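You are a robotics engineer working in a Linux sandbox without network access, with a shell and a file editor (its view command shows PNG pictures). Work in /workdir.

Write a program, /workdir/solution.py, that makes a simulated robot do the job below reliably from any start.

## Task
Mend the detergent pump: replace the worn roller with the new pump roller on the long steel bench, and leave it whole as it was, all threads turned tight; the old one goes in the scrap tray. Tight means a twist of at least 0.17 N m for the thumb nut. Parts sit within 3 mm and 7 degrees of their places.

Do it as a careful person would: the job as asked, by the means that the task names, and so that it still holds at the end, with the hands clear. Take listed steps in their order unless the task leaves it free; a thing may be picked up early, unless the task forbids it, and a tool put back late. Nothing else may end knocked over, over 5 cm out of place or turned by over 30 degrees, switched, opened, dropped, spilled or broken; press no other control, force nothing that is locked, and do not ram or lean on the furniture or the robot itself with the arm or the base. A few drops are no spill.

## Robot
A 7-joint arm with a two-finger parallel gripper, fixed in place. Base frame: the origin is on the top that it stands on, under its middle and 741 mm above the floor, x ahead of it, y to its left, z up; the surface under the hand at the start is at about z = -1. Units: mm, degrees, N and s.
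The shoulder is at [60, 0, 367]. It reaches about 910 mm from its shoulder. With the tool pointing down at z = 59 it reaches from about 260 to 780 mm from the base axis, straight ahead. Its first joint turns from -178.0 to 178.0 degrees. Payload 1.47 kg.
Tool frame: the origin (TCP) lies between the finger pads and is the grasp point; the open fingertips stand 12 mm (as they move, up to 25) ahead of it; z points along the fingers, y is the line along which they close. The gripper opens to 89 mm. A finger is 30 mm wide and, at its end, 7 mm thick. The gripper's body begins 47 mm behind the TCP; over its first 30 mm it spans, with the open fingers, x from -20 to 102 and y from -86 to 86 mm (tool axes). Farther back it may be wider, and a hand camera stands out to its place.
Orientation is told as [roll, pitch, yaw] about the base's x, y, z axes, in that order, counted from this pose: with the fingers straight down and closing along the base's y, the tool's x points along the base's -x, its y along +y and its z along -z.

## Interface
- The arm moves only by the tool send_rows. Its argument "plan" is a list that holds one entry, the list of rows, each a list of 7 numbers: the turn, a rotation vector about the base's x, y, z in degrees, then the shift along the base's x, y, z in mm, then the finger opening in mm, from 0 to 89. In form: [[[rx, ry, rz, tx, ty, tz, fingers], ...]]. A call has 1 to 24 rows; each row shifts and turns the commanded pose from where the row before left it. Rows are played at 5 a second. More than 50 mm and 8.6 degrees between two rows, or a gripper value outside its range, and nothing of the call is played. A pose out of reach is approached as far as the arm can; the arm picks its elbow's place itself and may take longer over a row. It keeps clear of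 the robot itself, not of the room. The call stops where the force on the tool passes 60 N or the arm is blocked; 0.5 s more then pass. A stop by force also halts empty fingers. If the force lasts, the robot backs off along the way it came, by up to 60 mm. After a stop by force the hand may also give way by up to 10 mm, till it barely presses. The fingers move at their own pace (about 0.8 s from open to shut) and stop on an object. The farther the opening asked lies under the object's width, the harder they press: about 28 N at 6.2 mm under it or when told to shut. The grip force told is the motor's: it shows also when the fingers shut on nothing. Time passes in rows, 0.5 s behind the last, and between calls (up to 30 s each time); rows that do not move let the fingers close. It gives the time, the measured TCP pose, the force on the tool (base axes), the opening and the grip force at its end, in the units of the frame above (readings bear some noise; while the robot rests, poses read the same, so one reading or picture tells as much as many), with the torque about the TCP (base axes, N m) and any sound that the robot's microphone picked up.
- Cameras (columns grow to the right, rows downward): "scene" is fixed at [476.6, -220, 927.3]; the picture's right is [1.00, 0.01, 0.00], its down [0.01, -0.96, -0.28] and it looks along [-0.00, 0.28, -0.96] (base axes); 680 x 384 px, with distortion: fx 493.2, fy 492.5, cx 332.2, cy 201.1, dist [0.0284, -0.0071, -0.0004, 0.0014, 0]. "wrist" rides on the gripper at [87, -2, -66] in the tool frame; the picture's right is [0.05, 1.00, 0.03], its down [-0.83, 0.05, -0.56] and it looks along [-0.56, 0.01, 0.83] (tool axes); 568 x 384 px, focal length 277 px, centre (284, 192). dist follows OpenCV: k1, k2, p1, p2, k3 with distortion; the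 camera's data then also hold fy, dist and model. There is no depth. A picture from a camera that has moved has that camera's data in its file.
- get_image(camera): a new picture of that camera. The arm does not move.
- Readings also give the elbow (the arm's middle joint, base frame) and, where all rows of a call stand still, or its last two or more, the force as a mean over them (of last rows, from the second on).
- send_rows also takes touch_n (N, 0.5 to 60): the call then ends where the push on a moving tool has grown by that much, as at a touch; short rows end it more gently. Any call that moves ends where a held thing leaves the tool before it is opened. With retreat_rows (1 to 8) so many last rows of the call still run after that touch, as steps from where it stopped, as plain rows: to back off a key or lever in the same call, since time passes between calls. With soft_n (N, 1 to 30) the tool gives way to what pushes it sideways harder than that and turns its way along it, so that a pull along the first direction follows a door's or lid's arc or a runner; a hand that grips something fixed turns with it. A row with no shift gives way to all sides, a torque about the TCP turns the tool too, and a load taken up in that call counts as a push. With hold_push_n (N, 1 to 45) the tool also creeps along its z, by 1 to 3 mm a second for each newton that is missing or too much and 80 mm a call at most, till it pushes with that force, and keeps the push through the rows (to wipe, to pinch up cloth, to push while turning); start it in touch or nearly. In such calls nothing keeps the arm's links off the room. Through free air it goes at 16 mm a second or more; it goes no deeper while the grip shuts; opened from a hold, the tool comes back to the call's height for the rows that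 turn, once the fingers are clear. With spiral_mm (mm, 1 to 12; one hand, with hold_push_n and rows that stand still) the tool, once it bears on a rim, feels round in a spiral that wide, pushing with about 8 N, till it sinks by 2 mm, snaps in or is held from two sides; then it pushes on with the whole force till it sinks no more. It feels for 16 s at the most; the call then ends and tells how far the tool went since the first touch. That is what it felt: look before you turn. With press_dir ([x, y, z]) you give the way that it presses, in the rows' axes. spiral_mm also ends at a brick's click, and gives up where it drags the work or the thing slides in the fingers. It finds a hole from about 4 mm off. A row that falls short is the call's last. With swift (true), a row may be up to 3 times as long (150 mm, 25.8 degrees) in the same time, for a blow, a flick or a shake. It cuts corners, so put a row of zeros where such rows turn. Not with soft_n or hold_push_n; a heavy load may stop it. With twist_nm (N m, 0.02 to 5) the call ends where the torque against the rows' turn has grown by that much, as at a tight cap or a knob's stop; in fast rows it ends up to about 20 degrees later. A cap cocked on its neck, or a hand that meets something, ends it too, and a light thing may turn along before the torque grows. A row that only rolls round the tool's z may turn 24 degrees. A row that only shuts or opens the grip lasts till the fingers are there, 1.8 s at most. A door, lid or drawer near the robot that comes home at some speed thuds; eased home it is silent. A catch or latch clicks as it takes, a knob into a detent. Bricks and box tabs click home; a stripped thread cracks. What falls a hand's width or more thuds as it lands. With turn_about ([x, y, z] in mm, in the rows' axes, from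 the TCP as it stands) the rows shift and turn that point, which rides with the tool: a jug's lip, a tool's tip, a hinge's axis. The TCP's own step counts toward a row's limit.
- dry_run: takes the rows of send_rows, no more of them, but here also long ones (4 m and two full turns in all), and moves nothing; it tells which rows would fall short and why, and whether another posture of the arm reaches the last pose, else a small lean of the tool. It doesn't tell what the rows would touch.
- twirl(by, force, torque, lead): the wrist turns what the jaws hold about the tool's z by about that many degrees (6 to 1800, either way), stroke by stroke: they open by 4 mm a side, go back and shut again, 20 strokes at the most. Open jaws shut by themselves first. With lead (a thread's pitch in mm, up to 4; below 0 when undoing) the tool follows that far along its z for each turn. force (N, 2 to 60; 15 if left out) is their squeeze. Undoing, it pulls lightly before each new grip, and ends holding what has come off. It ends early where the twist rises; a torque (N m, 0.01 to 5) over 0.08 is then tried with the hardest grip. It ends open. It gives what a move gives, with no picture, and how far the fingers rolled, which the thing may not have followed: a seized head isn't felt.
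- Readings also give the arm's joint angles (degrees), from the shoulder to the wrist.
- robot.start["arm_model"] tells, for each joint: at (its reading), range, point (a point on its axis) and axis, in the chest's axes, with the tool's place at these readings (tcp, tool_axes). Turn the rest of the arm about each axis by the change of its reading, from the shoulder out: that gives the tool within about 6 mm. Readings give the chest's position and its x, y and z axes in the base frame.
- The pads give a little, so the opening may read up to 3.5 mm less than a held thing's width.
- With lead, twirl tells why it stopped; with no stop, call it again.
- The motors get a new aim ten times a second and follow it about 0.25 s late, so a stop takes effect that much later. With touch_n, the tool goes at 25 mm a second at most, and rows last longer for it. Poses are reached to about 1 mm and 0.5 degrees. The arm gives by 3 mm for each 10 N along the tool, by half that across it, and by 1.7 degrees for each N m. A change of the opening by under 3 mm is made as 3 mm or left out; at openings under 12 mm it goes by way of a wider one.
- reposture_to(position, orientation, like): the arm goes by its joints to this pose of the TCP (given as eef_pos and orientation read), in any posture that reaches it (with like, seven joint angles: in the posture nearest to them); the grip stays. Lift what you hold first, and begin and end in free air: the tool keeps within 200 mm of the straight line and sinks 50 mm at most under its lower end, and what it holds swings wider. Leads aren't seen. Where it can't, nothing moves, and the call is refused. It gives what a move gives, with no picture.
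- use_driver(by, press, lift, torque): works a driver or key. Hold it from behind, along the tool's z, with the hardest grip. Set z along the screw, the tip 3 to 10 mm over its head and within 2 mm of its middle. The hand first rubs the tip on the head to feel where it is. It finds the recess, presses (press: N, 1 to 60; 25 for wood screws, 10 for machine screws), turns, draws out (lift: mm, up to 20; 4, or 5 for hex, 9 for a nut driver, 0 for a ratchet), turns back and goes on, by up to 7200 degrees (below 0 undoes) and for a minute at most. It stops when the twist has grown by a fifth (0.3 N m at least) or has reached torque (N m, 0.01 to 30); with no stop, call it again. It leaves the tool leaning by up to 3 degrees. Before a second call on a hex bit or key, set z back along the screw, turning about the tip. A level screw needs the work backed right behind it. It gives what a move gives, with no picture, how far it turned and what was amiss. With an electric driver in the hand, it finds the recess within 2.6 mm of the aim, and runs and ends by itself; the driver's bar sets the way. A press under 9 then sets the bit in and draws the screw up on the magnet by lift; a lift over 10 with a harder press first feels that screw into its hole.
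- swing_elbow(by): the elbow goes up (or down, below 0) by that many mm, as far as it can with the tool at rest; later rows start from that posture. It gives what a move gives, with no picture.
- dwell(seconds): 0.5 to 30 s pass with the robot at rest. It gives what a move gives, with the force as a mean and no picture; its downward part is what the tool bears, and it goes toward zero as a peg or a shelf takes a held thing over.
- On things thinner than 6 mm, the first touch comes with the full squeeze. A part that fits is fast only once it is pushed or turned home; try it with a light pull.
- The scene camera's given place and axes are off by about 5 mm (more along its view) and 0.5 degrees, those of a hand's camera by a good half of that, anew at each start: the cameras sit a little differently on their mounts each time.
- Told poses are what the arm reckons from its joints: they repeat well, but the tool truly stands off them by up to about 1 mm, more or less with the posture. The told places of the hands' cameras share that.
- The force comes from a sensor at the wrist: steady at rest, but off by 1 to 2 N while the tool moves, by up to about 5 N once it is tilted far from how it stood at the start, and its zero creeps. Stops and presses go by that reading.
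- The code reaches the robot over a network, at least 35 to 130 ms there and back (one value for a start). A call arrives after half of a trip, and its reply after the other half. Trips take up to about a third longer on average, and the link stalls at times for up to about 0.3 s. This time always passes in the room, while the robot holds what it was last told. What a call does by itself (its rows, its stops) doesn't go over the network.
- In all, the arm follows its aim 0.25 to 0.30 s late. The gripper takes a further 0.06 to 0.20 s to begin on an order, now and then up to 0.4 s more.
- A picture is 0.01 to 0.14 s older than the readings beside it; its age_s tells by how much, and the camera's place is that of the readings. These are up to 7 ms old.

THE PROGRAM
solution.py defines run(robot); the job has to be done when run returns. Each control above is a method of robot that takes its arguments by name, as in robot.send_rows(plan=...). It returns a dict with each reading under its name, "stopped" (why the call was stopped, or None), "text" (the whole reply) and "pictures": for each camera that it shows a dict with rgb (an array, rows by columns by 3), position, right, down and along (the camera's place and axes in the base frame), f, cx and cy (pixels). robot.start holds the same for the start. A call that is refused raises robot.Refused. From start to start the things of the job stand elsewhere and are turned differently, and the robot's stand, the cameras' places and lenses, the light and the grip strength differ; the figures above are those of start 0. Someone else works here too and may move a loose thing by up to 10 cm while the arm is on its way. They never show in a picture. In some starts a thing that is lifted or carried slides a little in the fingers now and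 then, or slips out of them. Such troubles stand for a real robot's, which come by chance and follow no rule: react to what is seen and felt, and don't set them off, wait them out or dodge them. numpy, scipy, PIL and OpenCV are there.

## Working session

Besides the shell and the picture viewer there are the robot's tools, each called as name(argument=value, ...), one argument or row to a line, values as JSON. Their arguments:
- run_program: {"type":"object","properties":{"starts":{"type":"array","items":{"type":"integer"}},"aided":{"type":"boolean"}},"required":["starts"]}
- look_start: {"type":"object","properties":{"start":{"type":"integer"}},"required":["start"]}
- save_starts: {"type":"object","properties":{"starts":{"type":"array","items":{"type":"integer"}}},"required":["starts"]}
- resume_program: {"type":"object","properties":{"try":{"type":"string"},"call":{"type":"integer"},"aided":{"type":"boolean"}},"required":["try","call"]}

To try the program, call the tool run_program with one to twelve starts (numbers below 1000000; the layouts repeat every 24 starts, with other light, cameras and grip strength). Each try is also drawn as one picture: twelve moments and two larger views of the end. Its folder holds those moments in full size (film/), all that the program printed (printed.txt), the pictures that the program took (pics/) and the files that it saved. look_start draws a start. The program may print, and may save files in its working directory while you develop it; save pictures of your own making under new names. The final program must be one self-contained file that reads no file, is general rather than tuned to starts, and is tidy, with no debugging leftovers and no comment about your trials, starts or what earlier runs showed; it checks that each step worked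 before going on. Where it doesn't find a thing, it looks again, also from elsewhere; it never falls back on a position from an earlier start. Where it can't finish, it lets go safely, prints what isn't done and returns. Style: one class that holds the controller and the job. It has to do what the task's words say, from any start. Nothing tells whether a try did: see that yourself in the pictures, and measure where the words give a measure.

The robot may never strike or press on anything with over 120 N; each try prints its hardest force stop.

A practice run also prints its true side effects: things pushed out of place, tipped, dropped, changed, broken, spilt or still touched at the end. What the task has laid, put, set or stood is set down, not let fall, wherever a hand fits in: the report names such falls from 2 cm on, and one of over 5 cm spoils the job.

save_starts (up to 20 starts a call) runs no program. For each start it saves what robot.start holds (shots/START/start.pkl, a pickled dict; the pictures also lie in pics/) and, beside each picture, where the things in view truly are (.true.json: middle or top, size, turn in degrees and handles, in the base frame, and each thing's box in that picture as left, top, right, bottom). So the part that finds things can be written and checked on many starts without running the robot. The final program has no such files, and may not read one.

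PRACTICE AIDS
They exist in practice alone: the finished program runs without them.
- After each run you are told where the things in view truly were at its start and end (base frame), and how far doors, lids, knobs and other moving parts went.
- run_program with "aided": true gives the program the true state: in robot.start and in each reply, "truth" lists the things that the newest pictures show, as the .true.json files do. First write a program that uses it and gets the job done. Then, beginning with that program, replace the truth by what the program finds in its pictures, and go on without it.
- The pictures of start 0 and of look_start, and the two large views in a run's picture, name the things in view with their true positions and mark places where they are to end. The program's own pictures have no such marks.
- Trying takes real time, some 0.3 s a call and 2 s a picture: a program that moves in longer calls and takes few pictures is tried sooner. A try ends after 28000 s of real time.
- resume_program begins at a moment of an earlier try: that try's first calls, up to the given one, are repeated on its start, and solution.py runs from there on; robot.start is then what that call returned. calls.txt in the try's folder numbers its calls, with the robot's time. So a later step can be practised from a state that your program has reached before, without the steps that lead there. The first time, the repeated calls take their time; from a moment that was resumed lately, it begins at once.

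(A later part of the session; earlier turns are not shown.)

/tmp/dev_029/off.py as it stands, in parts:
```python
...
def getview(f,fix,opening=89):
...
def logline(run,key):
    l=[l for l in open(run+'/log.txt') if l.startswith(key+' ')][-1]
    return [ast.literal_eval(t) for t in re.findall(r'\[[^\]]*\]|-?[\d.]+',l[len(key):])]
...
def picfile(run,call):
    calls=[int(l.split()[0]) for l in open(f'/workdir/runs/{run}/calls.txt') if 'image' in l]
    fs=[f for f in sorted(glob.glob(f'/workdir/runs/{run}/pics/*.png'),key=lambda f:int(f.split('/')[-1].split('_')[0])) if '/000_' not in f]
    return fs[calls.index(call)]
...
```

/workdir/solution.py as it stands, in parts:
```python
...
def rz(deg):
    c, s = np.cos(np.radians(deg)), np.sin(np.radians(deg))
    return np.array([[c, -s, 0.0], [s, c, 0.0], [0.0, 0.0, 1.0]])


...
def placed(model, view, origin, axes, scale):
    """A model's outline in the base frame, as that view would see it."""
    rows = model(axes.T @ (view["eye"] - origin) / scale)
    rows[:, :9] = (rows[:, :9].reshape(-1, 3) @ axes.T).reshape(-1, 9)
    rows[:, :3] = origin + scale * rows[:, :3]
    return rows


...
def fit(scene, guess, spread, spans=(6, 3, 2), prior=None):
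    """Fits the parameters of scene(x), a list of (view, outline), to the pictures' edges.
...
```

```bash
cd /workdir && cp /tmp/solution_029.py solution.py && grep -hE "MISHAP|SLID|^arc|off after|twist stop" runs/030_start79/log.txt | tr '\n' ';'; echo; cat > /tmp/drift.py <<'E'
exec(open('/workdir/dev/off.py').read())
sh,o,yaw,sc,fix=logline('/workdir/runs/030_start79','closed')[:5]
for run in ('029_start79','030_start79'):
    calls=[(int(l.split()[0]),l.split()[1]) for l in open(f'/workdir/runs/{run}/calls.txt') if 'image' in l]
    x=np.array([*o,yaw]); out=[]
    for c,t in calls[18:]:
        f=picfile(run,c)
        if 'scene' in f: out.append(f'{c} scene'); continue
        v=getview(f,fix,40)
        scene=lambda x:[(v,np.vstack([placed(m,v,x[:3],rz(x[3]),sc) for m in (base_outline,posts_outline)]))]
        y,(s,)=max((fit(scene,g,[10,10,.01,5],sp) for g in (x,[526,-336,o[2],-63]) for sp in ((6,4,2,2),(20,14,8,4,2,2))),key=lambda r:r[1])
        out.append(f'{c}:'+(str(np.round(y[:2]-o[:2]).astype(int).tolist()) if s>0.4 else '-'))
        if s>0.4: x=y
    print(run,' '.join(out))
E
python3 /tmp/drift.py
```

```text
arc 258.0 126.66 @44;arc 258.0 126.03 @68;off after 6 5.76 @91;arc 258.0 93.61 @109;off after 6 5.74 @131;arc 258.0 96.93 @337;twist stop after 1917.61 @371;arc 258.0 126.03 @420;twist stop after 1909.71 @453;
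029_start79 57:[0, 1] 64:[1, 0] 94:[0, -1] 106:[0, 0] 134:[-1, 0] 145:[0, 0] 152:[0, 0] 164:[0, -1] 171:[0, 0] 183:[0, 0] 187:[0, 0] 194:[0, 0] 199:[0, -1] 209:[0, 0] 213:- 220:- 225:[0, 0] 237:[0, 0] 241:[-1, -2] 248:- 253:[-1, 0] 260:[0, 0] 263:[0, 0] 273:[-9, 1] 281:[-10, 1] 288:[-8, 1] 293:[-9, 2] 300:[-8, 2] 307:[-9, 2] 315:- 322:- 327:[-8, 2] 353:[-8, 16] 354 scene 358:[-8, 16] 362:[-8, 16] 418:[-9, 14] 425:- 430:[-8, 15] 443:[-9, 15]
030_start79 57:[0, 0] 64:[0, 0] 93:[0, 0] 105:[0, 0] 133:[0, 0] 144:[0, 1] 151:[0, 1] 163:[0, 0] 170:[0, 0] 182:[0, 1] 186:[0, 0] 193:[1, 0] 198:[0, 0] 208:[1, 0] 212:- 219:- 224:[0, 0] 231:[0, 0] 239:[0, 0] 243:[-1, 0] 250:[-1, -1] 255:[0, 0] 262:[0, 1] 269:[0, 0] 277:[0, -1] 284:[-1, -1] 289:[0, 1] 300:[0, 1] 308:[0, 0] 315:- 320:[0, 1] 333:[0, 1] 391:- 398:- 403:[0, 2] 416:[0, 1]
```

```bash
cd /workdir && awk '($1>=252&&$1<=274)||($1>=326&&$1<=363){printf "%s:%s%s ", $1,$2,($4=="get_image"?"p":"")}' runs/029_start79/calls.txt; echo; for f in runs/02[678]_*/trace.txt; do awk -v f=$f '/spiral/{n=5} n>0{n--; if(n==4||($0 ~ / n[0-9] \[0.0, / && $0 !~ /\[0.0, 0.0, 0.0,/)) {s=$0; sub(/\{.*\}/,"SP",s); sub(/ o \[[^]]*\]/,"",s); sub(/ T .*/,"",s); sub(/> \[[^]]*\]/,"",s); print substr(f,6,11), s}}' $f; done | head -70
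```

```text
252:387.4 253:387.5p 254:388.9 255:390.7 256:391.7 257:392.6 258:394.8 259:395.6 260:395.7p 261:397.6 262:398.5 263:398.6p 264:412.2 265:413.2 266:414.1 267:414.9 268:415.9 269:417.4 270:418.2 271:419.4 272:420.2 273:420.3p 274:421.9 326:488.2 327:488.4p 328:489.5 329:490.9 330:492.0 331:492.8 332:495.3 333:496.4 334:498.2 335:499.2 336:501.1 337:502.1 338:503.9 339:504.9 340:506.7 341:523.0 342:524.0 343:524.8 344:525.6 345:526.5 346:527.5 347:528.9 348:530.1 349:531.6 350:533.4 351:534.3 352:535.1 353:535.2p 354:535.3p 355:539.1 356:540.6 357:541.4 358:541.5p 359:543.6 360:545.4 361:546.3 362:546.4p 363:547.6 
026_start36 279 t438 n2 [0.0, 0.0, 0.0, 0.0] 0 SP  e [-1.0, -0.8, -4.9] F [-0.4, 0.7, 0.7]
026_start40 285 t431 n2 [0.0, 0.0, 0.0, 0.0] 0 SP  e [-0.8, 0.7, -4.9] F [-1.1, -0.9, 1.0]
026_start41 322 t480 n2 [0.0, 0.0, 0.0, 0.0] 0 SP  e [-0.3, -0.4, -5.1] F [-0.1, -0.1, 0.7]
026_start43 271 t395 n2 [0.0, 0.0, 0.0, 0.0] 0 SP  e [-0.5, -1.0, -5.0] F [0.4, 0.2, 0.4]
026_start47 252 t395 n2 [0.0, 0.0, 0.0, 0.0] 0 SP  e [-0.5, -0.2, -28.2] F [-0.1, -0.3, 1.5]
026_start47 285 t438 n2 [0.0, 0.0, 0.0, 0.0] 0 SP  e [-1.7, -0.5, -5.0] F [0.3, -0.4, 1.6]
026_start49 455 t739 n2 [0.0, 0.0, 0.0, 0.0] 0 SP  e [10.6, -1.8, -1.4] F [7.7, 4.8, 3.9]
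026_start49 456 t740 n2 [0.0, 3.8, 2.3, 1.5] 0   e [-2.6, -1.7, -3.0] F [3.9, 2.1, 3.8]
026_start49 457 t741 n1 [0.0, 2.0, 1.0, 1.5] 0   e [-1.9, -1.0, -1.5] F [1.3, -0.1, 3.0]
026_start49 458 t742 n1 [0.0, 0.6, -0.2, 1.1] 0   e [-0.5, 0.2, -1.1] F [1.8, 1.8, 1.6]
026_start49 459 t743 n1 [0.0, 0.9, 0.8, 0.4] 0   e [-0.9, -0.7, -0.4] F [0.4, -0.2, 3.4]
027_start44 277 t432 n2 [0.0, 0.0, 0.0, 0.0] 0 SP  e [-3.0, -0.6, -6.1] F [-1.2, -1.9, 12.2]
027_start44 278 t433 n3 [0.0, -0.4, -0.9, 6.0] 0   e [0.2, 0.2, -1.9] F [1.1, 3.2, -1.4]
027_start44 279 t434 n1 [0.0, 0.8, 1.6, -0.8] 0   e [-0.8, -1.5, 0.8] F [0.6, 1.1, -0.3]
027_start44 320 t489 n2 [0.0, 0.0, 0.0, 0.0] 0 SP  e [-1.4, 1.6, -0.2] F [-0.5, -0.1, 0.2]
027_start52 271 t416 n2 [0.0, 0.0, 0.0, 0.0] 0 SP  e [-0.0, -0.5, -26.9] F [-0.9, 0.3, 0.4]
027_start53 299 t452 n2 [0.0, 0.0, 0.0, 0.0] 0 SP  e [-0.2, 0.9, -29.2] F [-0.1, 0.2, -0.3]
027_start55 267 t390 n2 [0.0, 0.0, 0.0, 0.0] 0 SP  e [-0.4, 0.9, -5.0] F [-0.1, -0.1, 0.4]
027_start56 285 t446 n2 [0.0, 0.0, 0.0, 0.0] 0 SP  e [-1.5, 0.3, -4.4] F [-0.8, 0.0, 0.4]
027_start57 294 t457 n2 [0.0, 0.0, 0.0, 0.0] 0 SP  e [0.0, -1.0, -5.8] F [-0.1, -0.3, 1.1]
027_start59 290 t437 n2 [0.0, 0.0, 0.0, 0.0] 0 SP  e [-1.3, -0.3, -5.1] F [0.5, 0.5, 0.9]
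027_start61 331 t519 n2 [0.0, 0.0, 0.0, 0.0] 0 SP  e [-0.1, -2.7, -4.7] F [-0.1, 0.6, 1.6]
028_start53 262 t396 n2 [0.0, 0.0, 0.0, 0.0] 0 SP  e [0.4, 0.6, -28.9] F [-0.4, 0.1, -0.3]
028_start53 295 t434 n2 [0.0, 0.0, 0.0, 0.0] 0 SP  e [-0.3, 0.7, -5.8] F [-0.1, 0.4, 0.1]
028_start60 256 t406 n2 [0.0, 0.0, 0.0, 0.0] 0 SP  e [-0.0, -0.6, -28.7] F [-0.1, 0.3, 0.6]
028_start60 289 t450 n2 [0.0, 0.0, 0.0, 0.0] 0 SP  e [-1.6, -0.9, -4.9] F [0.7, 1.6, 0.4]
028_start60 326 t502 n2 [0.0, 0.0, 0.0, 0.0] 0 SP  e [2.8, -1.8, -3.0] F [0.0, 1.0, 0.8]
028_start61 275 t447 n2 [0.0, 0.0, 0.0, 0.0] 0 SP  e [3.3, -3.5, -26.6] F [-0.7, 0.0, 0.9]
028_start62 238 t363 n2 [0.0, 0.0, 0.0, 0.0] 0 SP  e [-0.5, -1.0, -27.5] F [0.4, 0.1, 0.9]
028_start63 297 t484 n2 [0.0, 0.0, 0.0, 0.0] 0 SP  e [-1.0, -1.2, -5.0] F [0.2, 0.1, 0.6]
028_start64 254 t400 n2 [0.0, 0.0, 0.0, 0.0] 0 SP  e [-0.8, 0.1, -28.6] F [-0.5, -0.1, 0.7]
028_start64 287 t444 n2 [0.0, 0.0, 0.0, 0.0] 0 SP  e [-1.1, -0.2, -5.1] F [0.0, 1.1, 0.9]
028_start65 274 t433 n2 [0.0, 0.0, 0.0, 0.0] 0 SP  e [-0.2, -0.4, -28.7] F [0.3, 0.4, 0.9]
028_start65 307 t473 n2 [0.0, 0.0, 0.0, 0.0] 0 SP  e [-1.4, -0.6, -8.0] F [0.2, 1.3, 1.4]
028_start66 262 t404 n2 [0.0, 0.0, 0.0, 0.0] 0 SP  e [0.5, 0.3, -28.2] F [-0.3, 0.2, 0.9]
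028_start66 295 t441 n2 [0.0, 0.0, 0.0, 0.0] 0 SP  e [-0.4, 0.9, -5.1] F [0.7, 0.1, 1.4]
028_start67 291 t419 n2 [0.0, 0.0, 0.0, 0.0] 0 SP  e [-0.8, -0.7, -5.0] F [-0.1, 0.4, 1.1]
028_start70 257 t405 n2 [0.0, 0.0, 0.0, 0.0] 0 SP  e [-0.3, 0.9, -27.4] F [-0.5, -0.3, 0.4]
028_start70 290 t442 n2 [0.0, 0.0, 0.0, 0.0] 0 SP  e [-0.1, 0.9, -5.2] F [0.1, -0.1, 0.7]
```

```bash
cd /workdir && md5sum solution.py
```

```text
acc791a63871a6b6c0b3b9b167e0b31b  solution.py
```

run_program(
  starts=[24011,24012,24013,24014,24015,24016,24017,24018,24019,24020,24021,24022],
)

```text
start 24011: the program ran to its end; ended at 801 s after 522 calls; force stops 0; side effects: none; picture: runs/031_start24011/film.png
truly, at the start (base frame, mm): pump roller middle [259.0, 375.0, 50.0], turned 48.0 degrees; pump roller middle [351.0, 316.0, 5.0], turned -171.0 degrees; pump roller middle [247.0, 412.0, 50.0], turned 48.0 degrees; roller retainer middle [259.0, 401.0, 69.0], turned 48.0 degrees; pump cover middle [264.0, 397.0, 69.0], turned 48.0 degrees; thumb nut middle [224.0, 354.0, 96.0], turned -59.0 degrees; thumb nut middle [303.0, 441.0, 96.0], turned 88.0 degrees; worn roller middle [285.0, 404.0, 50.0], turned 48.0 degrees; scrap tray top [399.0, 496.0, -2.0], turned 45.0 degrees; pivot pin middle [25.0, 365.0, 0.0], turned -60.0 degrees; detergent pump middle [271.0, 390.0, 43.0], turned 48.0 degrees; draw lever middle [-39.0, 337.0, 26.0], turned 60.0 degrees; draw lever middle [-18.0, 266.0, 26.0], turned 12.0 degrees; leaflet middle [154.0, 606.0, 126.0], turned 34.0 degrees; soda crystals tub middle [316.0, 160.0, 49.0], turned -98.0 degrees; ice cream tap middle [-181.0, 285.0, 56.0], turned 37.0 degrees
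truly, at the end (base frame, mm): pump roller middle [261.0, 372.0, 50.0], turned 47.0 degrees; pump roller middle [288.0, 400.0, 50.0], turned -81.0 degrees; pump roller middle [250.0, 409.0, 50.0], turned 47.0 degrees; roller retainer middle [262.0, 397.0, 69.0], turned 47.0 degrees; pump cover middle [266.0, 394.0, 69.0], turned 47.0 degrees; thumb nut middle [227.0, 350.0, 94.0], turned 106.0 degrees; thumb nut middle [306.0, 437.0, 94.0], turned -12.0 degrees; worn roller middle [400.0, 497.0, 9.0], turned 46.0 degrees; scrap tray top [399.0, 496.0, -2.0], turned 45.0 degrees; detergent pump middle [274.0, 387.0, 43.0], turned 48.0 degrees; leaflet middle [154.0, 606.0, 126.0], turned 34.0 degrees; scrap tray middle [399.0, 496.0, 8.0], turned 45.0 degrees; soda crystals tub middle [316.0, 160.0, 49.0], turned -98.0 degrees; tumbler middle [528.0, 300.0, 40.0], turned -15.0 degrees; pizza box left back ear middle [501.0, 563.0, -5.0], turned to 0.0 degrees (shut 90.0, open 0.0); pizza box left side middle [562.0, 474.0, -5.0], turned to 0.0 degrees (shut 90.0, open 0.0)
truly, parts that move: pizza box left side turns from 90 (shut) to 0 (open) degrees: 0 at the start, 0 to 0 on the way, 0 at the end; pizza box left front ear turns from 90 (shut) to 0 (open) degrees: 0 at the start, 0 to 0 on the way, 0 at the end; pizza box left back ear turns from 90 (shut) to 0 (open) degrees: 0 at the start, 0 to 0 on the way, 0 at the end; pizza box left lid wing turns from 90 (shut) to 0 (open) degrees: 0 at the start, 0 to 0 on the way, 0 at the end; pizza box lid turns from 90 (shut) to 0 (open) degrees: 0 at the start, 0 to 0 on the way, 0 at the end; pizza box back wall turns from 90 (shut) to 0 (open) degrees: -0 at the start, -0 to -0 on the way, -0 at the end

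start 24012: the program ran to its end; ended at 690 s after 405 calls; force stops 0; side effects: none; picture: runs/031_start24012/film.png
truly, at the start (base frame, mm): pump roller middle [491.0, 298.0, 50.0], turned 14.0 degrees; pump roller middle [479.0, 190.0, 3.0], turned -138.0 degrees; pump roller middle [503.0, 338.0, 50.0], turned 14.0 degrees; roller retainer middle [507.0, 320.0, 70.0], turned 14.0 degrees; pump cover middle [508.0, 315.0, 69.0], turned 14.0 degrees; thumb nut middle [449.0, 300.0, 97.0], turned 14.0 degrees; thumb nut middle [568.0, 329.0, 98.0], turned -134.0 degrees; worn roller middle [531.0, 308.0, 50.0], turned 14.0 degrees; scrap tray top [656.0, 350.0, -5.0], turned 15.0 degrees; pivot pin middle [256.0, 373.0, -3.0], turned -82.0 degrees; draw lever middle [205.0, 311.0, 23.0], turned 18.0 degrees; draw lever middle [176.0, 399.0, 23.0], turned 33.0 degrees; draw lever middle [194.0, 474.0, 23.0], turned 33.0 degrees; leaflet middle [478.0, 524.0, 124.0], turned 8.0 degrees; detergent pump middle [511.0, 304.0, 43.0], turned 14.0 degrees; ice cream tap middle [37.0, 357.0, 59.0], turned 7.0 degrees
truly, at the end (base frame, mm): pump roller middle [491.0, 298.0, 50.0], turned 14.0 degrees; pump roller middle [479.0, 190.0, 3.0], turned -138.0 degrees; roller retainer middle [507.0, 320.0, 70.0], turned 14.0 degrees; pump cover middle [508.0, 315.0, 69.0], turned 14.0 degrees; thumb nut middle [650.0, 201.0, 3.0], turned 125.0 degrees; thumb nut middle [564.0, 179.0, 1.0], turned 137.0 degrees; worn roller middle [531.0, 308.0, 50.0], turned 14.0 degrees; tumbler middle [635.0, 60.0, 37.0], turned -120.0 degrees; detergent pump middle [511.0, 304.0, 43.0], turned 14.0 degrees; scrap tray middle [656.0, 350.0, 5.0],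 turned 15.0 degrees; pizza box left side middle [782.0, 223.0, -8.0], turned to 0.0 degrees (shut 90.0, open 0.0); pizza box left front ear middle [797.0, 114.0, -8.0], turned to 0.0 degrees (shut 90.0, open 0.0); pizza box left back ear middle [768.0, 329.0, -8.0], turned to 0.0 degrees (shut 90.0, open 0.0); pizza box middle [884.0, 236.0, -8.0], turned 8.0 degrees; pizza box front wall middle [899.0, 129.0, -8.0], turned to -0.0 degrees (shut 90.0, open 0.0); pizza box wall top middle [902.0, 107.0, -8.0], turned to 0.0 degrees (shut 90.0, open 0.0)
truly, parts that move: pizza box left back ear turns from 90 (shut) to 0 (open) degrees: 0 at the start, 0 to 0 on the way, 0 at the end; pizza box left lid wing turns from 90 (shut) to 0 (open) degrees: 0 at the start, 0 to 0 on the way, 0 at the end; pizza box left side turns from 90 (shut) to 0 (open) degrees: 0 at the start, 0 to 0 on the way, 0 at the end; pizza box left front ear turns from 90 (shut) to 0 (open) degrees: 0 at the start, 0 to 0 on the way, 0 at the end; pizza box front wall turns from 90 (shut) to 0 (open) degrees: -0 at the start, -0 to -0 on the way, -0 at the end; pizza box wall top turns from 90 (shut) to 0 (open) degrees: 0 at the start, 0 to 0 on the way, 0 at the end
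Stopped, as the thumb nut could not be stood up. Not done: take off the second thumb nut, take off the cover, take off the retainer, find the worn roller, put the worn roller in the scrap tray, fit the new roller, refit the retainer, refit the cover, fasten the second thumb nut, fasten the first thumb nut.

start 24013: the program ran to its end; ended at 904 s after 555 calls; force stops 0; side effects: none; picture: runs/031_start24013/film.png
truly, at the start (base frame, mm): pump roller middle [220.0, 470.0, 48.0], turned 52.0 degrees; pump roller middle [152.0, 293.0, 4.0], turned -73.0 degrees; pump roller middle [206.0, 506.0, 48.0], turned 52.0 degrees; roller retainer middle [219.0, 496.0, 67.0], turned 52.0 degrees; pump cover middle [223.0, 492.0, 66.0], turned 52.0 degrees; thumb nut middle [188.0, 447.0, 93.0], turned -22.0 degrees; thumb nut middle [259.0, 538.0, 92.0], turned 52.0 degrees; worn roller middle [244.0, 501.0, 48.0], turned 52.0 degrees; scrap tray top [302.0, 624.0, -3.0], turned 40.0 degrees; carbon cartridge middle [336.0, 306.0, 106.0], turned -121.0 degrees; detergent pump middle [231.0, 486.0, 41.0], turned 52.0 degrees; leaflet middle [62.0, 663.0, 125.0], turned 44.0 degrees; pivot pin middle [-53.0, 433.0, -1.0], turned -44.0 degrees; scrap tray middle [302.0, 624.0, 7.0], turned 40.0 degrees; ice cream tap middle [-186.0, 279.0, 60.0], turned 45.0 degrees; drip tray middle [-84.0, 165.0, 3.0], turned 44.0 degrees
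truly, at the end (base frame, mm): pump roller middle [221.0, 468.0, 48.0], turned 52.0 degrees; pump roller middle [244.0, 499.0, 48.0], turned -73.0 degrees; pump roller middle [206.0, 504.0, 48.0], turned 52.0 degrees; roller retainer middle [219.0, 494.0, 67.0], turned 52.0 degrees; pump cover middle [223.0, 491.0, 66.0], turned 52.0 degrees; thumb nut middle [188.0, 445.0, 92.0], turned 40.0 degrees; thumb nut middle [259.0, 536.0, 92.0], turned 110.0 degrees; worn roller middle [303.0, 625.0, 8.0], turned 49.0 degrees; scrap tray top [302.0, 624.0, -3.0], turned 40.0 degrees; detergent pump middle [232.0, 484.0, 41.0], turned 52.0 degrees; carbon cartridge middle [336.0, 306.0, 106.0], turned -121.0 degrees; leaflet middle [62.0, 663.0, 125.0], turned 44.0 degrees; scrap tray middle [302.0, 624.0, 7.0], turned 40.0 degrees; pizza box left back ear middle [412.0, 677.0, -6.0], turned to 0.0 degrees (shut 90.0, open 0.0); pizza box left side middle [486.0, 599.0, -6.0], turned to 0.0 degrees (shut 90.0, open 0.0); pizza box left lid wing middle [344.0, 760.0, -6.0], turned to 0.0 degrees (shut 90.0, open 0.0)
truly, parts that move: pizza box left back ear turns from 90 (shut) to 0 (open) degrees: 0 at the start, 0 to 0 on the way, 0 at the end; pizza box left side turns from 90 (shut) to 0 (open) degrees: 0 at the start, 0 to 0 on the way, 0 at the end; pizza box left front ear turns from 90 (shut) to 0 (open) degrees: 0 at the start, 0 to 0 on the way, 0 at the end; pizza box left lid wing turns from 90 (shut) to 0 (open) degrees: 0 at the start, 0 to 0 on the way, 0 at the end; pizza box back wall turns from 90 (shut) to 0 (open) degrees: -0 at the start, -0 to -0 on the way, -0 at the end; pizza box lid turns from 90 (shut) to 0 (open) degrees: 0 at the start, 0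 to 0 on the way, 0 at the end

start 24014: the program ran to its end; ended at 885 s after 591 calls; force stops 0; side effects: none; picture: runs/031_start24014/film.png
truly, at the start (base frame, mm): pump roller middle [262.0, 386.0, 48.0], turned 19.0 degrees; pump roller middle [299.0, 399.0, 48.0], turned 19.0 degrees; pump roller middle [171.0, 305.0, 4.0], turned 52.0 degrees; roller retainer middle [275.0, 408.0, 68.0], turned 19.0 degrees; pump cover middle [277.0, 403.0, 67.0], turned 19.0 degrees; thumb nut middle [222.0, 384.0, 93.0], turned -52.0 degrees; thumb nut middle [332.0, 422.0, 94.0], turned 117.0 degrees; worn roller middle [269.0, 424.0, 48.0], turned 19.0 degrees; scrap tray top [408.0, 498.0, -4.0], turned 37.0 degrees; carbon cartridge middle [452.0, 287.0, 105.0], turned -82.0 degrees; soda crystals tub middle [341.0, 155.0, 48.0], turned -66.0 degrees; detergent pump middle [280.0, 393.0, 41.0], turned 19.0 degrees; pizza box left front ear middle [636.0, 363.0, -6.0], turned to 0.0 degrees (shut 90.0, open 0.0); scrap tray middle [408.0, 498.0, 6.0], turned 37.0 degrees; pizza box left side middle [577.0, 455.0, -6.0], turned to 0.0 degrees (shut 90.0, open 0.0)
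truly, at the end (base frame, mm): pump roller middle [261.0, 383.0, 48.0], turned 18.0 degrees; pump roller middle [297.0, 395.0, 48.0], turned 17.0 degrees; pump roller middle [269.0, 421.0, 48.0], turned 63.0 degrees; roller retainer middle [274.0, 405.0, 68.0], turned 18.0 degrees; pump cover middle [276.0, 400.0, 67.0], turned 18.0 degrees; thumb nut middle [221.0, 382.0, 92.0], turned 9.0 degrees; thumb nut middle [331.0, 418.0, 92.0], turned 60.0 degrees; worn roller middle [408.0, 498.0, 8.0], turned 45.0 degrees; scrap tray top [408.0, 498.0, -4.0], turned 37.0 degrees; carbon cartridge middle [452.0, 287.0, 105.0], turned -82.0 degrees; detergent pump middle [279.0, 390.0, 41.0], turned 18.0 degrees; leaflet middle [174.0, 601.0, 125.0], turned 32.0 degrees; scrap tray middle [408.0, 498.0, 6.0], turned 37.0 degrees; soda crystals tub middle [341.0, 155.0, 48.0], turned -66.0 degrees; pizza box left back ear middle [520.0, 546.0, -6.0], turned to 0.0 degrees (shut 90.0, open 0.0); pizza box left side middle [577.0, 455.0, -6.0], turned to 0.0 degrees (shut 90.0, open 0.0)
truly, parts that move: pizza box left front ear turns from 90 (shut) to 0 (open) degrees: 0 at the start, 0 to 0 on the way, 0 at the end; pizza box left side turns from 90 (shut) to 0 (open) degrees: 0 at the start, 0 to 0 on the way, 0 at the end; pizza box left back ear turns from 90 (shut) to 0 (open) degrees: 0 at the start, 0 to 0 on the way, 0 at the end; pizza box left lid wing turns from 90 (shut) to 0 (open) degrees: 0 at the start, 0 to 0 on the way, 0 at the end; pizza box back wall turns from 90 (shut) to 0 (open) degrees: -0 at the start, -0 to -0 on the way, -0 at the end

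start 24015: the program ran to its end; ended at 861 s after 533 calls; force stops 0; side effects: none; picture: runs/031_start24015/film.png
truly, at the start (base frame, mm): pump roller middle [261.0, 471.0, 50.0], turned 29.0 degrees; pump roller middle [249.0, 357.0, 6.0], turned -150.0 degrees; pump roller middle [261.0, 510.0, 50.0], turned 29.0 degrees; roller retainer middle [269.0, 495.0, 69.0], turned 29.0 degrees; pump cover middle [272.0, 490.0, 68.0], turned 29.0 degrees; thumb nut middle [222.0, 462.0, 94.0], turned 29.0 degrees; thumb nut middle [322.0, 518.0, 94.0], turned -114.0 degrees; worn roller middle [294.0, 490.0, 50.0], turned 29.0 degrees; scrap tray top [366.0, 632.0, -1.0], turned -121.0 degrees; leaflet middle [134.0, 665.0, 127.0], turned 42.0 degrees; draw lever middle [-94.0, 439.0, 27.0], turned 85.0 degrees; draw lever middle [-18.0, 385.0, 27.0], turned 42.0 degrees; pivot pin middle [18.0, 425.0, 1.0], turned -45.0 degrees; draw lever middle [33.0, 341.0, 27.0], turned 44.0 degrees; ice cream tap middle [-144.0, 296.0, 66.0], turned 52.0 degrees; leaflet middle [-295.0, 471.0, 127.0], turned 42.0 degrees
truly, at the end (base frame, mm): pump roller middle [262.0, 470.0, 50.0], turned 28.0 degrees; pump roller middle [296.0, 488.0, 50.0], turned -77.0 degrees; pump roller middle [262.0, 508.0, 50.0], turned 29.0 degrees; roller retainer middle [271.0, 493.0, 69.0], turned 28.0 degrees; pump cover middle [273.0, 488.0, 68.0], turned 28.0 degrees; thumb nut middle [222.0, 461.0, 94.0], turned -107.0 degrees; thumb nut middle [323.0, 516.0, 94.0], turned -131.0 degrees; worn roller middle [368.0, 633.0, 10.0], turned 64.0 degrees; scrap tray top [366.0, 633.0, -1.0], turned -121.0 degrees; detergent pump middle [278.0, 480.0, 43.0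], turned 29.0 degrees; carbon cartridge middle [511.0, 391.0, 108.0], turned -37.0 degrees; leaflet middle [134.0, 665.0, 127.0], turned 42.0 degrees; scrap tray middle [366.0, 633.0, 9.0], turned -121.0 degrees; sediment cartridge middle [462.0, 283.0, 108.0], turned 164.0 degrees; pizza box left back ear middle [484.0, 666.0, -4.0], turned to 0.0 degrees (shut 90.0, open 0.0); pizza box left side middle [555.0, 585.0, -4.0], turned to 0.0 degrees (shut 90.0, open 0.0)
truly, parts that move: pizza box left side turns from 90 (shut) to 0 (open) degrees: 0 at the start, 0 to 0 on the way, 0 at the end; pizza box left front ear turns from 90 (shut) to 0 (open) degrees: 0 at the start, 0 to 0 on the way, 0 at the end; pizza box left back ear turns from 90 (shut) to 0 (open) degrees: 0 at the start, 0 to 0 on the way, 0 at the end; pizza box left lid wing turns from 90 (shut) to 0 (open) degrees: 0 at the start, 0 to 0 on the way, 0 at the end; pizza box back wall turns from 90 (shut) to 0 (open) degrees: -0 at the start, -0 to -0 on the way, -0 at the end; pizza box lid turns from 90 (shut) to 0 (open) degrees: 0 at the start, 0 to 0 on the way, 0 at the end

start 24016: the program ran to its end; ended at 793 s after 504 calls; force stops 0; side effects: none; picture: runs/031_start24016/film.png
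truly, at the start (base frame, mm): pump roller middle [283.0, 358.0, 8.0], turned -64.0 degrees; pump roller middle [416.0, 296.0, 55.0], turned 4.0 degrees; pump roller middle [393.0, 330.0, 55.0], turned 4.0 degrees; roller retainer middle [394.0, 313.0, 76.0], turned 4.0 degrees; pump cover middle [395.0, 307.0, 75.0], turned 4.0 degrees; thumb nut middle [333.0, 302.0, 104.0], turned -132.0 degrees; thumb nut middle [456.0, 311.0, 102.0], turned 4.0 degrees; worn roller middle [375.0, 293.0, 55.0], turned 4.0 degrees; scrap tray top [560.0, 251.0, 0.0], turned 90.0 degrees; detergent pump middle [395.0, 296.0, 48.0], turned 4.0 degrees; leaflet middle [370.0, 507.0, 128.0], turned 9.0 degrees; scrap tray middle [560.0, 251.0, 10.0], turned 90.0 degrees; pivot pin middle [151.0, 352.0, 2.0], turned -81.0 degrees; pizza box left back ear middle [664.0, 317.0, -3.0], turned to 0.0 degrees (shut 90.0, open 0.0); pizza box left lid wing middle [657.0, 423.0, -3.0], turned to 0.0 degrees (shut 90.0, open 0.0); draw lever middle [90.0, 292.0, 28.0], turned -1.0 degrees
truly, at the end (base frame, mm): pump roller middle [376.0, 292.0, 55.0], turned -79.0 degrees; pump roller middle [417.0, 295.0, 55.0], turned 4.0 degrees; pump roller middle [394.0, 329.0, 55.0], turned 4.0 degrees; roller retainer middle [395.0, 311.0, 76.0], turned 4.0 degrees; pump cover middle [395.0, 305.0, 75.0], turned 3.0 degrees; thumb nut middle [334.0, 301.0, 102.0], turned -136.0 degrees; thumb nut middle [457.0, 310.0, 102.0], turned 65.0 degrees; worn roller middle [560.0, 252.0, 12.0], turned 56.0 degrees; scrap tray top [560.0, 251.0, 0.0], turned 90.0 degrees; detergent pump middle [396.0, 295.0, 48.0], turned 4.0 degrees; leaflet middle [370.0, 507.0, 128.0], turned 9.0 degrees; scrap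 tray middle [560.0, 251.0, 10.0], turned 90.0 degrees; pizza box left back ear middle [664.0, 317.0, -3.0], turned to 0.0 degrees (shut 90.0, open 0.0); pizza box left lid wing middle [657.0, 423.0, -3.0], turned to 0.0 degrees (shut 90.0, open 0.0); pizza box left side middle [679.0, 210.0, -3.0], turned to 0.0 degrees (shut 90.0, open 0.0); pivot pin middle [151.0, 352.0, 2.0], turned -81.0 degrees
truly, parts that move: pizza box left back ear turns from 90 (shut) to 0 (open) degrees: 0 at the start, 0 to 0 on the way, 0 at the end; pizza box left lid wing turns from 90 (shut) to 0 (open) degrees: 0 at the start, 0 to 0 on the way, 0 at the end; pizza box left side turns from 90 (shut) to 0 (open) degrees: 0 at the start, 0 to 0 on the way, 0 at the end; pizza box left front ear turns from 90 (shut) to 0 (open) degrees: 0 at the start, 0 to 0 on the way, 0 at the end; pizza box lid turns from 90 (shut) to 0 (open) degrees: 0 at the start, 0 to 0 on the way, 0 at the end; pizza box front wall turns from 90 (shut) to 0 (open) degrees: -0 at the start, -0 to -0 on the way, -0 at the end; pizza box back wall turns from 90 (shut) to 0 (open) degrees: -0 at the start, -0 to -0 on the way, -0 at the end

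start 24017: the program ran to its end; ended at 838 s after 522 calls; force stops 0; side effects: none; picture: runs/031_start24017/film.png
truly, at the start (base frame, mm): pump roller middle [245.0, 473.0, 56.0], turned 56.0 degrees; pump roller middle [268.0, 507.0, 56.0], turned 56.0 degrees; pump roller middle [397.0, 473.0, 9.0], turned -102.0 degrees; roller retainer middle [242.0, 500.0, 76.0], turned 56.0 degrees; pump cover middle [247.0, 496.0, 75.0], turned 56.0 degrees; thumb nut middle [212.0, 446.0, 103.0], turned 121.0 degrees; thumb nut middle [281.0, 547.0, 102.0], turned 56.0 degrees; worn roller middle [227.0, 510.0, 56.0], turned 56.0 degrees; scrap tray top [327.0, 634.0, 1.0], turned 35.0 degrees; detergent pump middle [255.0, 490.0, 48.0], turned 56.0 degrees; leaflet middle [80.0, 672.0, 130.0], turned 44.0 degrees; carbon cartridge middle [401.0, 341.0, 110.0], turned -23.0 degrees; dish soap bottle middle [279.0, 242.0, 127.0], turned 69.0 degrees; scrap tray middle [327.0, 634.0, 11.0], turned 35.0 degrees; pivot pin middle [-9.0, 418.0, 4.0], turned -46.0 degrees; sediment cartridge middle [524.0, 443.0, 110.0], turned -77.0 degrees
truly, at the end (base frame, mm): pump roller middle [245.0, 471.0, 56.0], turned 57.0 degrees; pump roller middle [267.0, 505.0, 56.0], turned 57.0 degrees; pump roller middle [226.0, 508.0, 56.0], turned -73.0 degrees; roller retainer middle [241.0, 499.0, 76.0], turned 57.0 degrees; pump cover middle [246.0, 496.0, 75.0], turned 57.0 degrees; thumb nut middle [213.0, 444.0, 102.0], turned 27.0 degrees; thumb nut middle [279.0, 546.0, 102.0], turned 131.0 degrees; worn roller middle [328.0, 635.0, 13.0], turned 47.0 degrees; scrap tray top [327.0, 634.0, 1.0], turned 35.0 degrees; detergent pump middle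 [255.0, 489.0, 48.0], turned 57.0 degrees; carbon cartridge middle [401.0, 341.0, 110.0], turned -23.0 degrees; leaflet middle [80.0, 672.0, 130.0], turned 44.0 degrees; scrap tray middle [327.0, 634.0, 11.0], turned 35.0 degrees; sediment cartridge middle [524.0, 443.0, 110.0], turned -77.0 degrees; dish soap bottle middle [279.0, 242.0, 127.0], turned 69.0 degrees; pizza box left back ear middle [430.0, 687.0, -1.0], turned to 0.0 degrees (shut 90.0, open 0.0)
truly, parts that move: pizza box left front ear turns from 90 (shut) to 0 (open) degrees: 0 at the start, 0 to 0 on the way, 0 at the end; pizza box left side turns from 90 (shut) to 0 (open) degrees: 0 at the start, 0 to 0 on the way, 0 at the end; pizza box left back ear turns from 90 (shut) to 0 (open) degrees: 0 at the start, 0 to 0 on the way, 0 at the end; pizza box left lid wing turns from 90 (shut) to 0 (open) degrees: 0 at the start, 0 to 0 on the way, 0 at the end; pizza box back wall turns from 90 (shut) to 0 (open) degrees: -0 at the start, -0 to -0 on the way, -0 at the end; pizza box lid turns from 90 (shut) to 0 (open) degrees: 0 at the start, 0 to 0 on the way, 0 at the end

start 24018: the program ran to its end; ended at 843 s after 520 calls; force stops 0; side effects: none; picture: runs/031_start24018/film.png
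truly, at the start (base frame, mm): pump roller middle [479.0, -375.0, 52.0], turned -65.0 degrees; pump roller middle [496.0, -412.0, 52.0], turned -65.0 degrees; pump roller middle [360.0, -308.0, 4.0], turned -121.0 degrees; roller retainer middle [504.0, -386.0, 72.0], turned -65.0 degrees; pump cover middle [498.0, -389.0, 71.0], turned -65.0 degrees; thumb nut middle [473.0, -333.0, 100.0], turned 163.0 degrees; thumb nut middle [524.0, -445.0, 100.0], turned 177.0 degrees; worn roller middle [520.0, -379.0, 52.0], turned -65.0 degrees; scrap tray top [593.0, -536.0, -4.0], turned 179.0 degrees; pivot pin middle [441.0, -154.0, -2.0], turned -138.0 degrees; draw lever middle [433.0, -103.0, 24.0], turned -65.0 degrees; draw lever middle [345.0, -171.0, 24.0], turned -38.0 degrees; leaflet middle [712.0, -251.0, 125.0], turned -55.0 degrees; detergent pump middle [488.0, -393.0, 44.0], turned -65.0 degrees; draw lever middle [484.0, -58.0, 24.0], turned -56.0 degrees; sanitiser bottle middle [234.0, -390.0, 127.0], turned 1.0 degrees
truly, at the end (base frame, mm): pump roller middle [476.0, -377.0, 52.0], turned -65.0 degrees; pump roller middle [494.0, -414.0, 52.0], turned -64.0 degrees; pump roller middle [517.0, -380.0, 52.0], turned -72.0 degrees; roller retainer middle [501.0, -387.0, 72.0], turned -64.0 degrees; pump cover middle [496.0, -391.0, 71.0], turned -65.0 degrees; thumb nut middle [469.0, -335.0, 98.0], turned -134.0 degrees; thumb nut middle [522.0, -446.0, 98.0], turned -110.0 degrees; worn roller middle [591.0, -537.0, 8.0], turned -16.0 degrees; scrap tray top [593.0, -536.0, -4.0], turned 179.0 degrees; kitchen roll middle [328.0, -552.0, 107.0], turned 157.0 degrees; detergent pump middle [486.0, -395.0, 44.0], turned -65.0 degrees; scrap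 tray middle [593.0, -536.0, 6.0], turned 179.0 degrees; leaflet middle [712.0, -251.0, 125.0], turned -55.0 degrees; sanitiser bottle middle [234.0, -390.0, 127.0], turned 1.0 degrees; pizza box left back ear middle [651.0, -617.0, -6.0], turned to 0.0 degrees (shut 90.0, open 0.0); pizza box left side middle [563.0, -679.0, -6.0], turned to 0.0 degrees (shut 90.0, open 0.0)
truly, parts that move: pizza box left back ear turns from 90 (shut) to 0 (open) degrees: 0 at the start, 0 to 0 on the way, 0 at the end; pizza box left side turns from 90 (shut) to 0 (open) degrees: 0 at the start, 0 to 0 on the way, 0 at the end; pizza box left lid wing turns from 90 (shut) to 0 (open) degrees: 0 at the start, 0 to 0 on the way, 0 at the end; pizza box left front ear turns from 90 (shut) to 0 (open) degrees: 0 at the start, 0 to 0 on the way, 0 at the end; pizza box back wall turns from 90 (shut) to 0 (open) degrees: -0 at the start, -0 to -0 on the way, -0 at the end

start 24019: the program ran to its end; ended at 746 s after 498 calls; force stops 0; side effects: none; picture: runs/031_start24019/film.png
truly, at the start (base frame, mm): pump roller middle [342.0, 435.0, 5.0], turned -164.0 degrees; pump roller middle [295.0, 562.0, 52.0], turned 52.0 degrees; pump roller middle [255.0, 568.0, 52.0], turned 52.0 degrees; roller retainer middle [269.0, 557.0, 72.0], turned 52.0 degrees; pump cover middle [274.0, 554.0, 71.0], turned 52.0 degrees; thumb nut middle [236.0, 506.0, 99.0], turned -62.0 degrees; thumb nut middle [311.0, 601.0, 99.0], turned -123.0 degrees; worn roller middle [270.0, 530.0, 52.0], turned 52.0 degrees; scrap tray top [369.0, 684.0, -3.0], turned -68.0 degrees; sanitiser bottle middle [509.0, 420.0, 128.0], turned 78.0 degrees; draw lever middle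 [35.0, 383.0, 25.0], turned 60.0 degrees; pivot pin middle [43.0, 465.0, 0.0], turned -50.0 degrees; detergent pump middle [282.0, 547.0, 44.0], turned 52.0 degrees; drip tray middle [-38.0, 219.0, 3.0], turned 39.0 degrees
truly, at the end (base frame, mm): pump roller middle [271.0, 529.0, 52.0], turned -144.0 degrees; pump roller middle [296.0, 562.0, 52.0], turned 53.0 degrees; pump roller middle [256.0, 568.0, 52.0], turned 52.0 degrees; roller retainer middle [270.0, 557.0, 72.0], turned 52.0 degrees; pump cover middle [274.0, 553.0, 71.0], turned 52.0 degrees; thumb nut middle [236.0, 505.0, 98.0], turned 65.0 degrees; thumb nut middle [311.0, 600.0, 98.0], turned 108.0 degrees; worn roller middle [368.0, 688.0, 9.0], turned 98.0 degrees; scrap tray top [369.0, 684.0, -3.0], turned -68.0 degrees; leaflet middle [147.0, 712.0, 126.0], turned 40.0 degrees; detergent pump middle [282.0, 546.0, 44.0], turned 52.0 degrees; scrap tray middle [369.0, 684.0, 7.0], turned -68.0 degrees; sanitiser bottle middle [509.0, 420.0, 128.0], turned 78.0 degrees; pizza box left back ear middle [497.0, 705.0, -5.0], turned to 0.0 degrees (shut 90.0, open 0.0); pizza box left lid wing middle [435.0, 792.0, -5.0], turned to 0.0 degrees (shut 90.0, open 0.0); pizza box left side middle [567.0, 623.0, -5.0], turned to 0.0 degrees (shut 90.0, open 0.0)
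truly, parts that move: pizza box left back ear turns from 90 (shut) to 0 (open) degrees: 0 at the start, 0 to 0 on the way, 0 at the end; pizza box left side turns from 90 (shut) to 0 (open) degrees: 0 at the start, 0 to 0 on the way, 0 at the end; pizza box left front ear turns from 90 (shut) to 0 (open) degrees: 0 at the start, 0 to 0 on the way, 0 at the end; pizza box left lid wing turns from 90 (shut) to 0 (open) degrees: 0 at the start, 0 to 0 on the way, 0 at the end; pizza box lid turns from 90 (shut) to 0 (open) degrees: 0 at the start, 0 to 0 on the way, 0 at the end

start 24020: the program ran to its end; ended at 771 s after 494 calls; force stops 0; side effects: none; picture: runs/031_start24020/film.png
truly, at the start (base frame, mm): pump roller middle [242.0, 221.0, 51.0], turned 14.0 degrees; pump roller middle [412.0, 357.0, 6.0], turned 123.0 degrees; pump roller middle [253.0, 258.0, 51.0], turned 15.0 degrees; roller retainer middle [257.0, 242.0, 70.0], turned 15.0 degrees; pump cover middle [258.0, 237.0, 69.0], turned 15.0 degrees; thumb nut middle [202.0, 222.0, 96.0], turned 162.0 degrees; thumb nut middle [314.0, 251.0, 95.0], turned 15.0 degrees; worn roller middle [280.0, 231.0, 51.0], turned 15.0 degrees; scrap tray top [426.0, 187.0, -1.0], turned 28.0 degrees; leaflet middle [235.0, 475.0, 127.0], turned 11.0 degrees; detergent pump middle [261.0, 227.0, 44.0], turned 15.0 degrees; pivot pin middle [48.0, 289.0, 2.0], turned -44.0 degrees; draw lever middle [-23.0, 257.0, 27.0], turned 3.0 degrees; draw lever middle [-45.0, 320.0, 27.0], turned 9.0 degrees; draw lever middle [-62.0, 392.0, 27.0], turned 23.0 degrees
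truly, at the end (base frame, mm): pump roller middle [243.0, 220.0, 51.0], turned 14.0 degrees; pump roller middle [281.0, 230.0, 51.0], turned 122.0 degrees; pump roller middle [253.0, 258.0, 51.0], turned 14.0 degrees; roller retainer middle [257.0, 242.0, 70.0], turned 14.0 degrees; pump cover middle [259.0, 235.0, 69.0], turned 15.0 degrees; thumb nut middle [203.0, 221.0, 95.0], turned -58.0 degrees; thumb nut middle [315.0, 250.0, 95.0], turned -60.0 degrees; worn roller middle [427.0, 187.0, 10.0], turned 27.0 degrees; scrap tray top [426.0, 187.0, -1.0], turned 28.0 degrees; detergent pump middle [261.0, 226.0, 44.0], turned 14.0 degrees; leaflet middle [235.0, 475.0, 127.0], turned 11.0 degrees; scrap tray middle [426.0, 187.0, 9.0], turned 28.0 degrees; carbon cartridge middle [483.0, 26.0, 108.0], turned 118.0 degrees; pivot pin middle [48.0, 289.0, 2.0], turned -44.0 degrees; pizza box left back ear middle [537.0, 297.0, -4.0], turned to 0.0 degrees (shut 90.0, open 0.0); tumbler middle [307.0, -17.0, 41.0], turned -98.0 degrees
truly, parts that move: pizza box left side turns from 90 (shut) to 0 (open) degrees: 0 at the start, 0 to 0 on the way, 0 at the end; pizza box left front ear turns from 90 (shut) to 0 (open) degrees: 0 at the start, 0 to 0 on the way, 0 at the end; pizza box left back ear turns from 90 (shut) to 0 (open) degrees: 0 at the start, 0 to 0 on the way, 0 at the end; pizza box left lid wing turns from 90 (shut) to 0 (open) degrees: 0 at the start, 0 to 0 on the way, 0 at the end; pizza box lid turns from 90 (shut) to 0 (open) degrees: 0 at the start, 0 to 0 on the way, 0 at the end; pizza box front wall turns from 90 (shut) to 0 (open) degrees: -0 at the start, -0 to -0 on the way, -0 at the end; pizza box back wall turns from 90 (shut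) to 0 (open) degrees: -0 at the start, -0 to -0 on the way, -0 at the end

start 24021: the program ran to its end; ended at 881 s after 560 calls; force stops 0; side effects: none; picture: runs/031_start24021/film.png
truly, at the start (base frame, mm): pump roller middle [136.0, 292.0, 10.0], turned -85.0 degrees; pump roller middle [185.0, 480.0, 55.0], turned 46.0 degrees; pump roller middle [146.0, 490.0, 55.0], turned 46.0 degrees; roller retainer middle [159.0, 478.0, 75.0], turned 46.0 degrees; pump cover middle [163.0, 474.0, 74.0], turned 46.0 degrees; thumb nut middle [122.0, 431.0, 100.0], turned 46.0 degrees; thumb nut middle [204.0, 517.0, 100.0], turned 46.0 degrees; worn roller middle [157.0, 452.0, 55.0], turned 46.0 degrees; scrap tray top [297.0, 551.0, 2.0], turned -104.0 degrees; leaflet middle [6.0, 602.0, 131.0], turned 50.0 degrees; detergent pump middle [171.0, 467.0, 48.0], turned 46.0 degrees; pivot pin middle [-97.0, 365.0, 5.0], turned -37.0 degrees; carbon cartridge middle [306.0, 353.0, 111.0], turned 157.0 degrees; draw lever middle [-85.0, 286.0, 30.0], turned 56.0 degrees; draw lever middle [-148.0, 336.0, 30.0], turned 59.0 degrees; scrap tray middle [297.0, 551.0, 12.0], turned -104.0 degrees
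truly, at the end (base frame, mm): pump roller middle [155.0, 450.0, 55.0], turned -96.0 degrees; pump roller middle [183.0, 478.0, 55.0], turned 44.0 degrees; pump roller middle [145.0, 488.0, 55.0], turned 45.0 degrees; roller retainer middle [157.0, 476.0, 75.0], turned 45.0 degrees; pump cover middle [161.0, 471.0, 74.0], turned 45.0 degrees; thumb nut middle [119.0, 430.0, 100.0], turned 54.0 degrees; thumb nut middle [203.0, 514.0, 100.0], turned 75.0 degrees; worn roller middle [298.0, 551.0, 14.0], turned 67.0 degrees; scrap tray top [297.0, 552.0, 2.0], turned -104.0 degrees; carbon cartridge middle [306.0, 353.0, 111.0], turned 157.0 degrees; detergent pump middle [168.0, 464.0, 48.0], turned 45.0 degrees; leaflet middle [6.0, 602.0, 131.0], turned 50.0 degrees; scrap tray middle [297.0, 552.0, 12.0], turned -104.0 degrees; pizza box left back ear middle [327.0, 675.0, 0.0], turned to 0.0 degrees (shut 90.0, open 0.0); pizza box left side middle [407.0, 604.0, 0.0], turned to 0.0 degrees (shut 90.0, open 0.0); pizza box left lid wing middle [252.0, 751.0, 0.0], turned to 0.0 degrees (shut 90.0, open 0.0)
truly, parts that move: pizza box left back ear turns from 90 (shut) to 0 (open) degrees: 0 at the start, 0 to 0 on the way, 0 at the end; pizza box left side turns from 90 (shut) to 0 (open) degrees: 0 at the start, 0 to 0 on the way, 0 at the end; pizza box left front ear turns from 90 (shut) to 0 (open) degrees: 0 at the start, 0 to 0 on the way, 0 at the end; pizza box left lid wing turns from 90 (shut) to 0 (open) degrees: 0 at the start, 0 to 0 on the way, 0 at the end; pizza box front wall turns from 90 (shut) to 0 (open) degrees: -0 at the start, -0 to -0 on the way, -0 at the end; pizza box back wall turns from 90 (shut) to 0 (open) degrees: -0 at the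 start, -0 to -0 on the way, -0 at the end

start 24022: the program ran to its end; ended at 832 s after 511 calls; force stops 0; side effects: none; picture: runs/031_start24022/film.png
truly, at the start (base frame, mm): pump roller middle [235.0, -510.0, 57.0], turned -82.0 degrees; pump roller middle [348.0, -666.0, 11.0], turned -32.0 degrees; pump roller middle [273.0, -525.0, 57.0], turned -82.0 degrees; roller retainer middle [256.0, -527.0, 77.0], turned -82.0 degrees; pump cover middle [250.0, -528.0, 76.0], turned -82.0 degrees; thumb nut middle [241.0, -469.0, 103.0], turned 121.0 degrees; thumb nut middle [258.0, -587.0, 102.0], turned -82.0 degrees; worn roller middle [241.0, -550.0, 57.0], turned -82.0 degrees; scrap tray top [260.0, -667.0, 3.0], turned -91.0 degrees; detergent pump middle [239.0, -530.0, 50.0], turned -82.0 degrees
truly, at the end (base frame, mm): pump roller middle [236.0, -509.0, 57.0], turned -82.0 degrees; pump roller middle [241.0, -548.0, 57.0], turned 79.0 degrees; pump roller middle [273.0, -524.0, 57.0], turned -82.0 degrees; roller retainer middle [256.0, -526.0, 77.0], turned -82.0 degrees; pump cover middle [250.0, -526.0, 76.0], turned -82.0 degrees; thumb nut middle [242.0, -468.0, 102.0], turned 176.0 degrees; thumb nut middle [258.0, -586.0, 102.0], turned -119.0 degrees; worn roller middle [261.0, -667.0, 15.0], turned -74.0 degrees; scrap tray top [260.0, -667.0, 3.0], turned -91.0 degrees; detergent pump middle [240.0, -528.0, 50.0], turned -82.0 degrees; scrap tray middle [260.0, -667.0, 13.0], turned -91.0 degrees; leaflet middle [481.0, -493.0, 132.0], turned -84.0 degrees; pizza box left back ear middle [280.0, -779.0, 1.0], turned to 0.0 degrees (shut 90.0, open 0.0); pizza box left side middle [173.0, -791.0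, 1.0], turned to 0.0 degrees (shut 90.0, open 0.0); pizza box left lid wing middle [387.0, -776.0, 1.0], turned to 0.0 degrees (shut 90.0, open 0.0); pizza box left front ear middle [65.0, -804.0, 1.0], turned to 0.0 degrees (shut 90.0, open 0.0)
truly, parts that move: pizza box left side turns from 90 (shut) to 0 (open) degrees: 0 at the start, 0 to 0 on the way, 0 at the end; pizza box left front ear turns from 90 (shut) to 0 (open) degrees: 0 at the start, 0 to 0 on the way, 0 at the end; pizza box left back ear turns from 90 (shut) to 0 (open) degrees: 0 at the start, 0 to 0 on the way, 0 at the end; pizza box left lid wing turns from 90 (shut) to 0 (open) degrees: 0 at the start, 0 to 0 on the way, 0 at the end; pizza box front wall turns from 90 (shut) to 0 (open) degrees: -0 at the start, -0 to -0 on the way, -0 at the end; pizza box back wall turns from 90 (shut) to 0 (open) degrees: -0 at the start, -0 to -0 on the way, -0 at the end; pizza box lid turns from 90 (shut) to 0 (open) degrees: 0 at the start, 0 to 0 on the way, 0 at the end
```

```bash
cd /workdir && cat > /tmp/s.py <<'E'
exec(open('/workdir/dev/off.py').read())
run='031_start24012'
calls=[(int(l.split()[0]),l.split()[1]) for l in open(f'/workdir/runs/{run}/calls.txt') if 'image' in l]
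print(calls[19:])
tiles=[]
for c,t in calls[22:46]:
    im=np.array(Image.open(picfile(run,c)).convert('RGB')); im=cv2.resize(im,(355,240))
    cv2.putText(im,str(c),(5,20),0,0.7,(255,255,0),2); tiles.append(im)
tiles+=[tiles[0]*0]*(-len(tiles)%5)
Image.fromarray(np.vstack([np.hstack(tiles[i:i+5]) for i in range(0,len(tiles),5)])).save('dev/b.png')
E
python3 /tmp/s.py
```

```text
[(64, '83.3'), (99, '150.2'), (110, '168.5'), (149, '247.3'), (158, '263.9'), (161, '267.2'), (182, '316.0'), (185, '319.2'), (204, '354.0'), (207, '357.2'), (226, '390.5'), (229, '393.7'), (248, '426.6'), (251, '430.0'), (270, '462.6'), (273, '465.9'), (289, '495.9'), (292, '499.1'), (311, '535.7'), (314, '538.9'), (333, '571.6'), (336, '574.9'), (355, '608.0'), (358, '611.2'), (377, '643.7'), (380, '647.0'), (399, '679.4'), (402, '682.7')]
```

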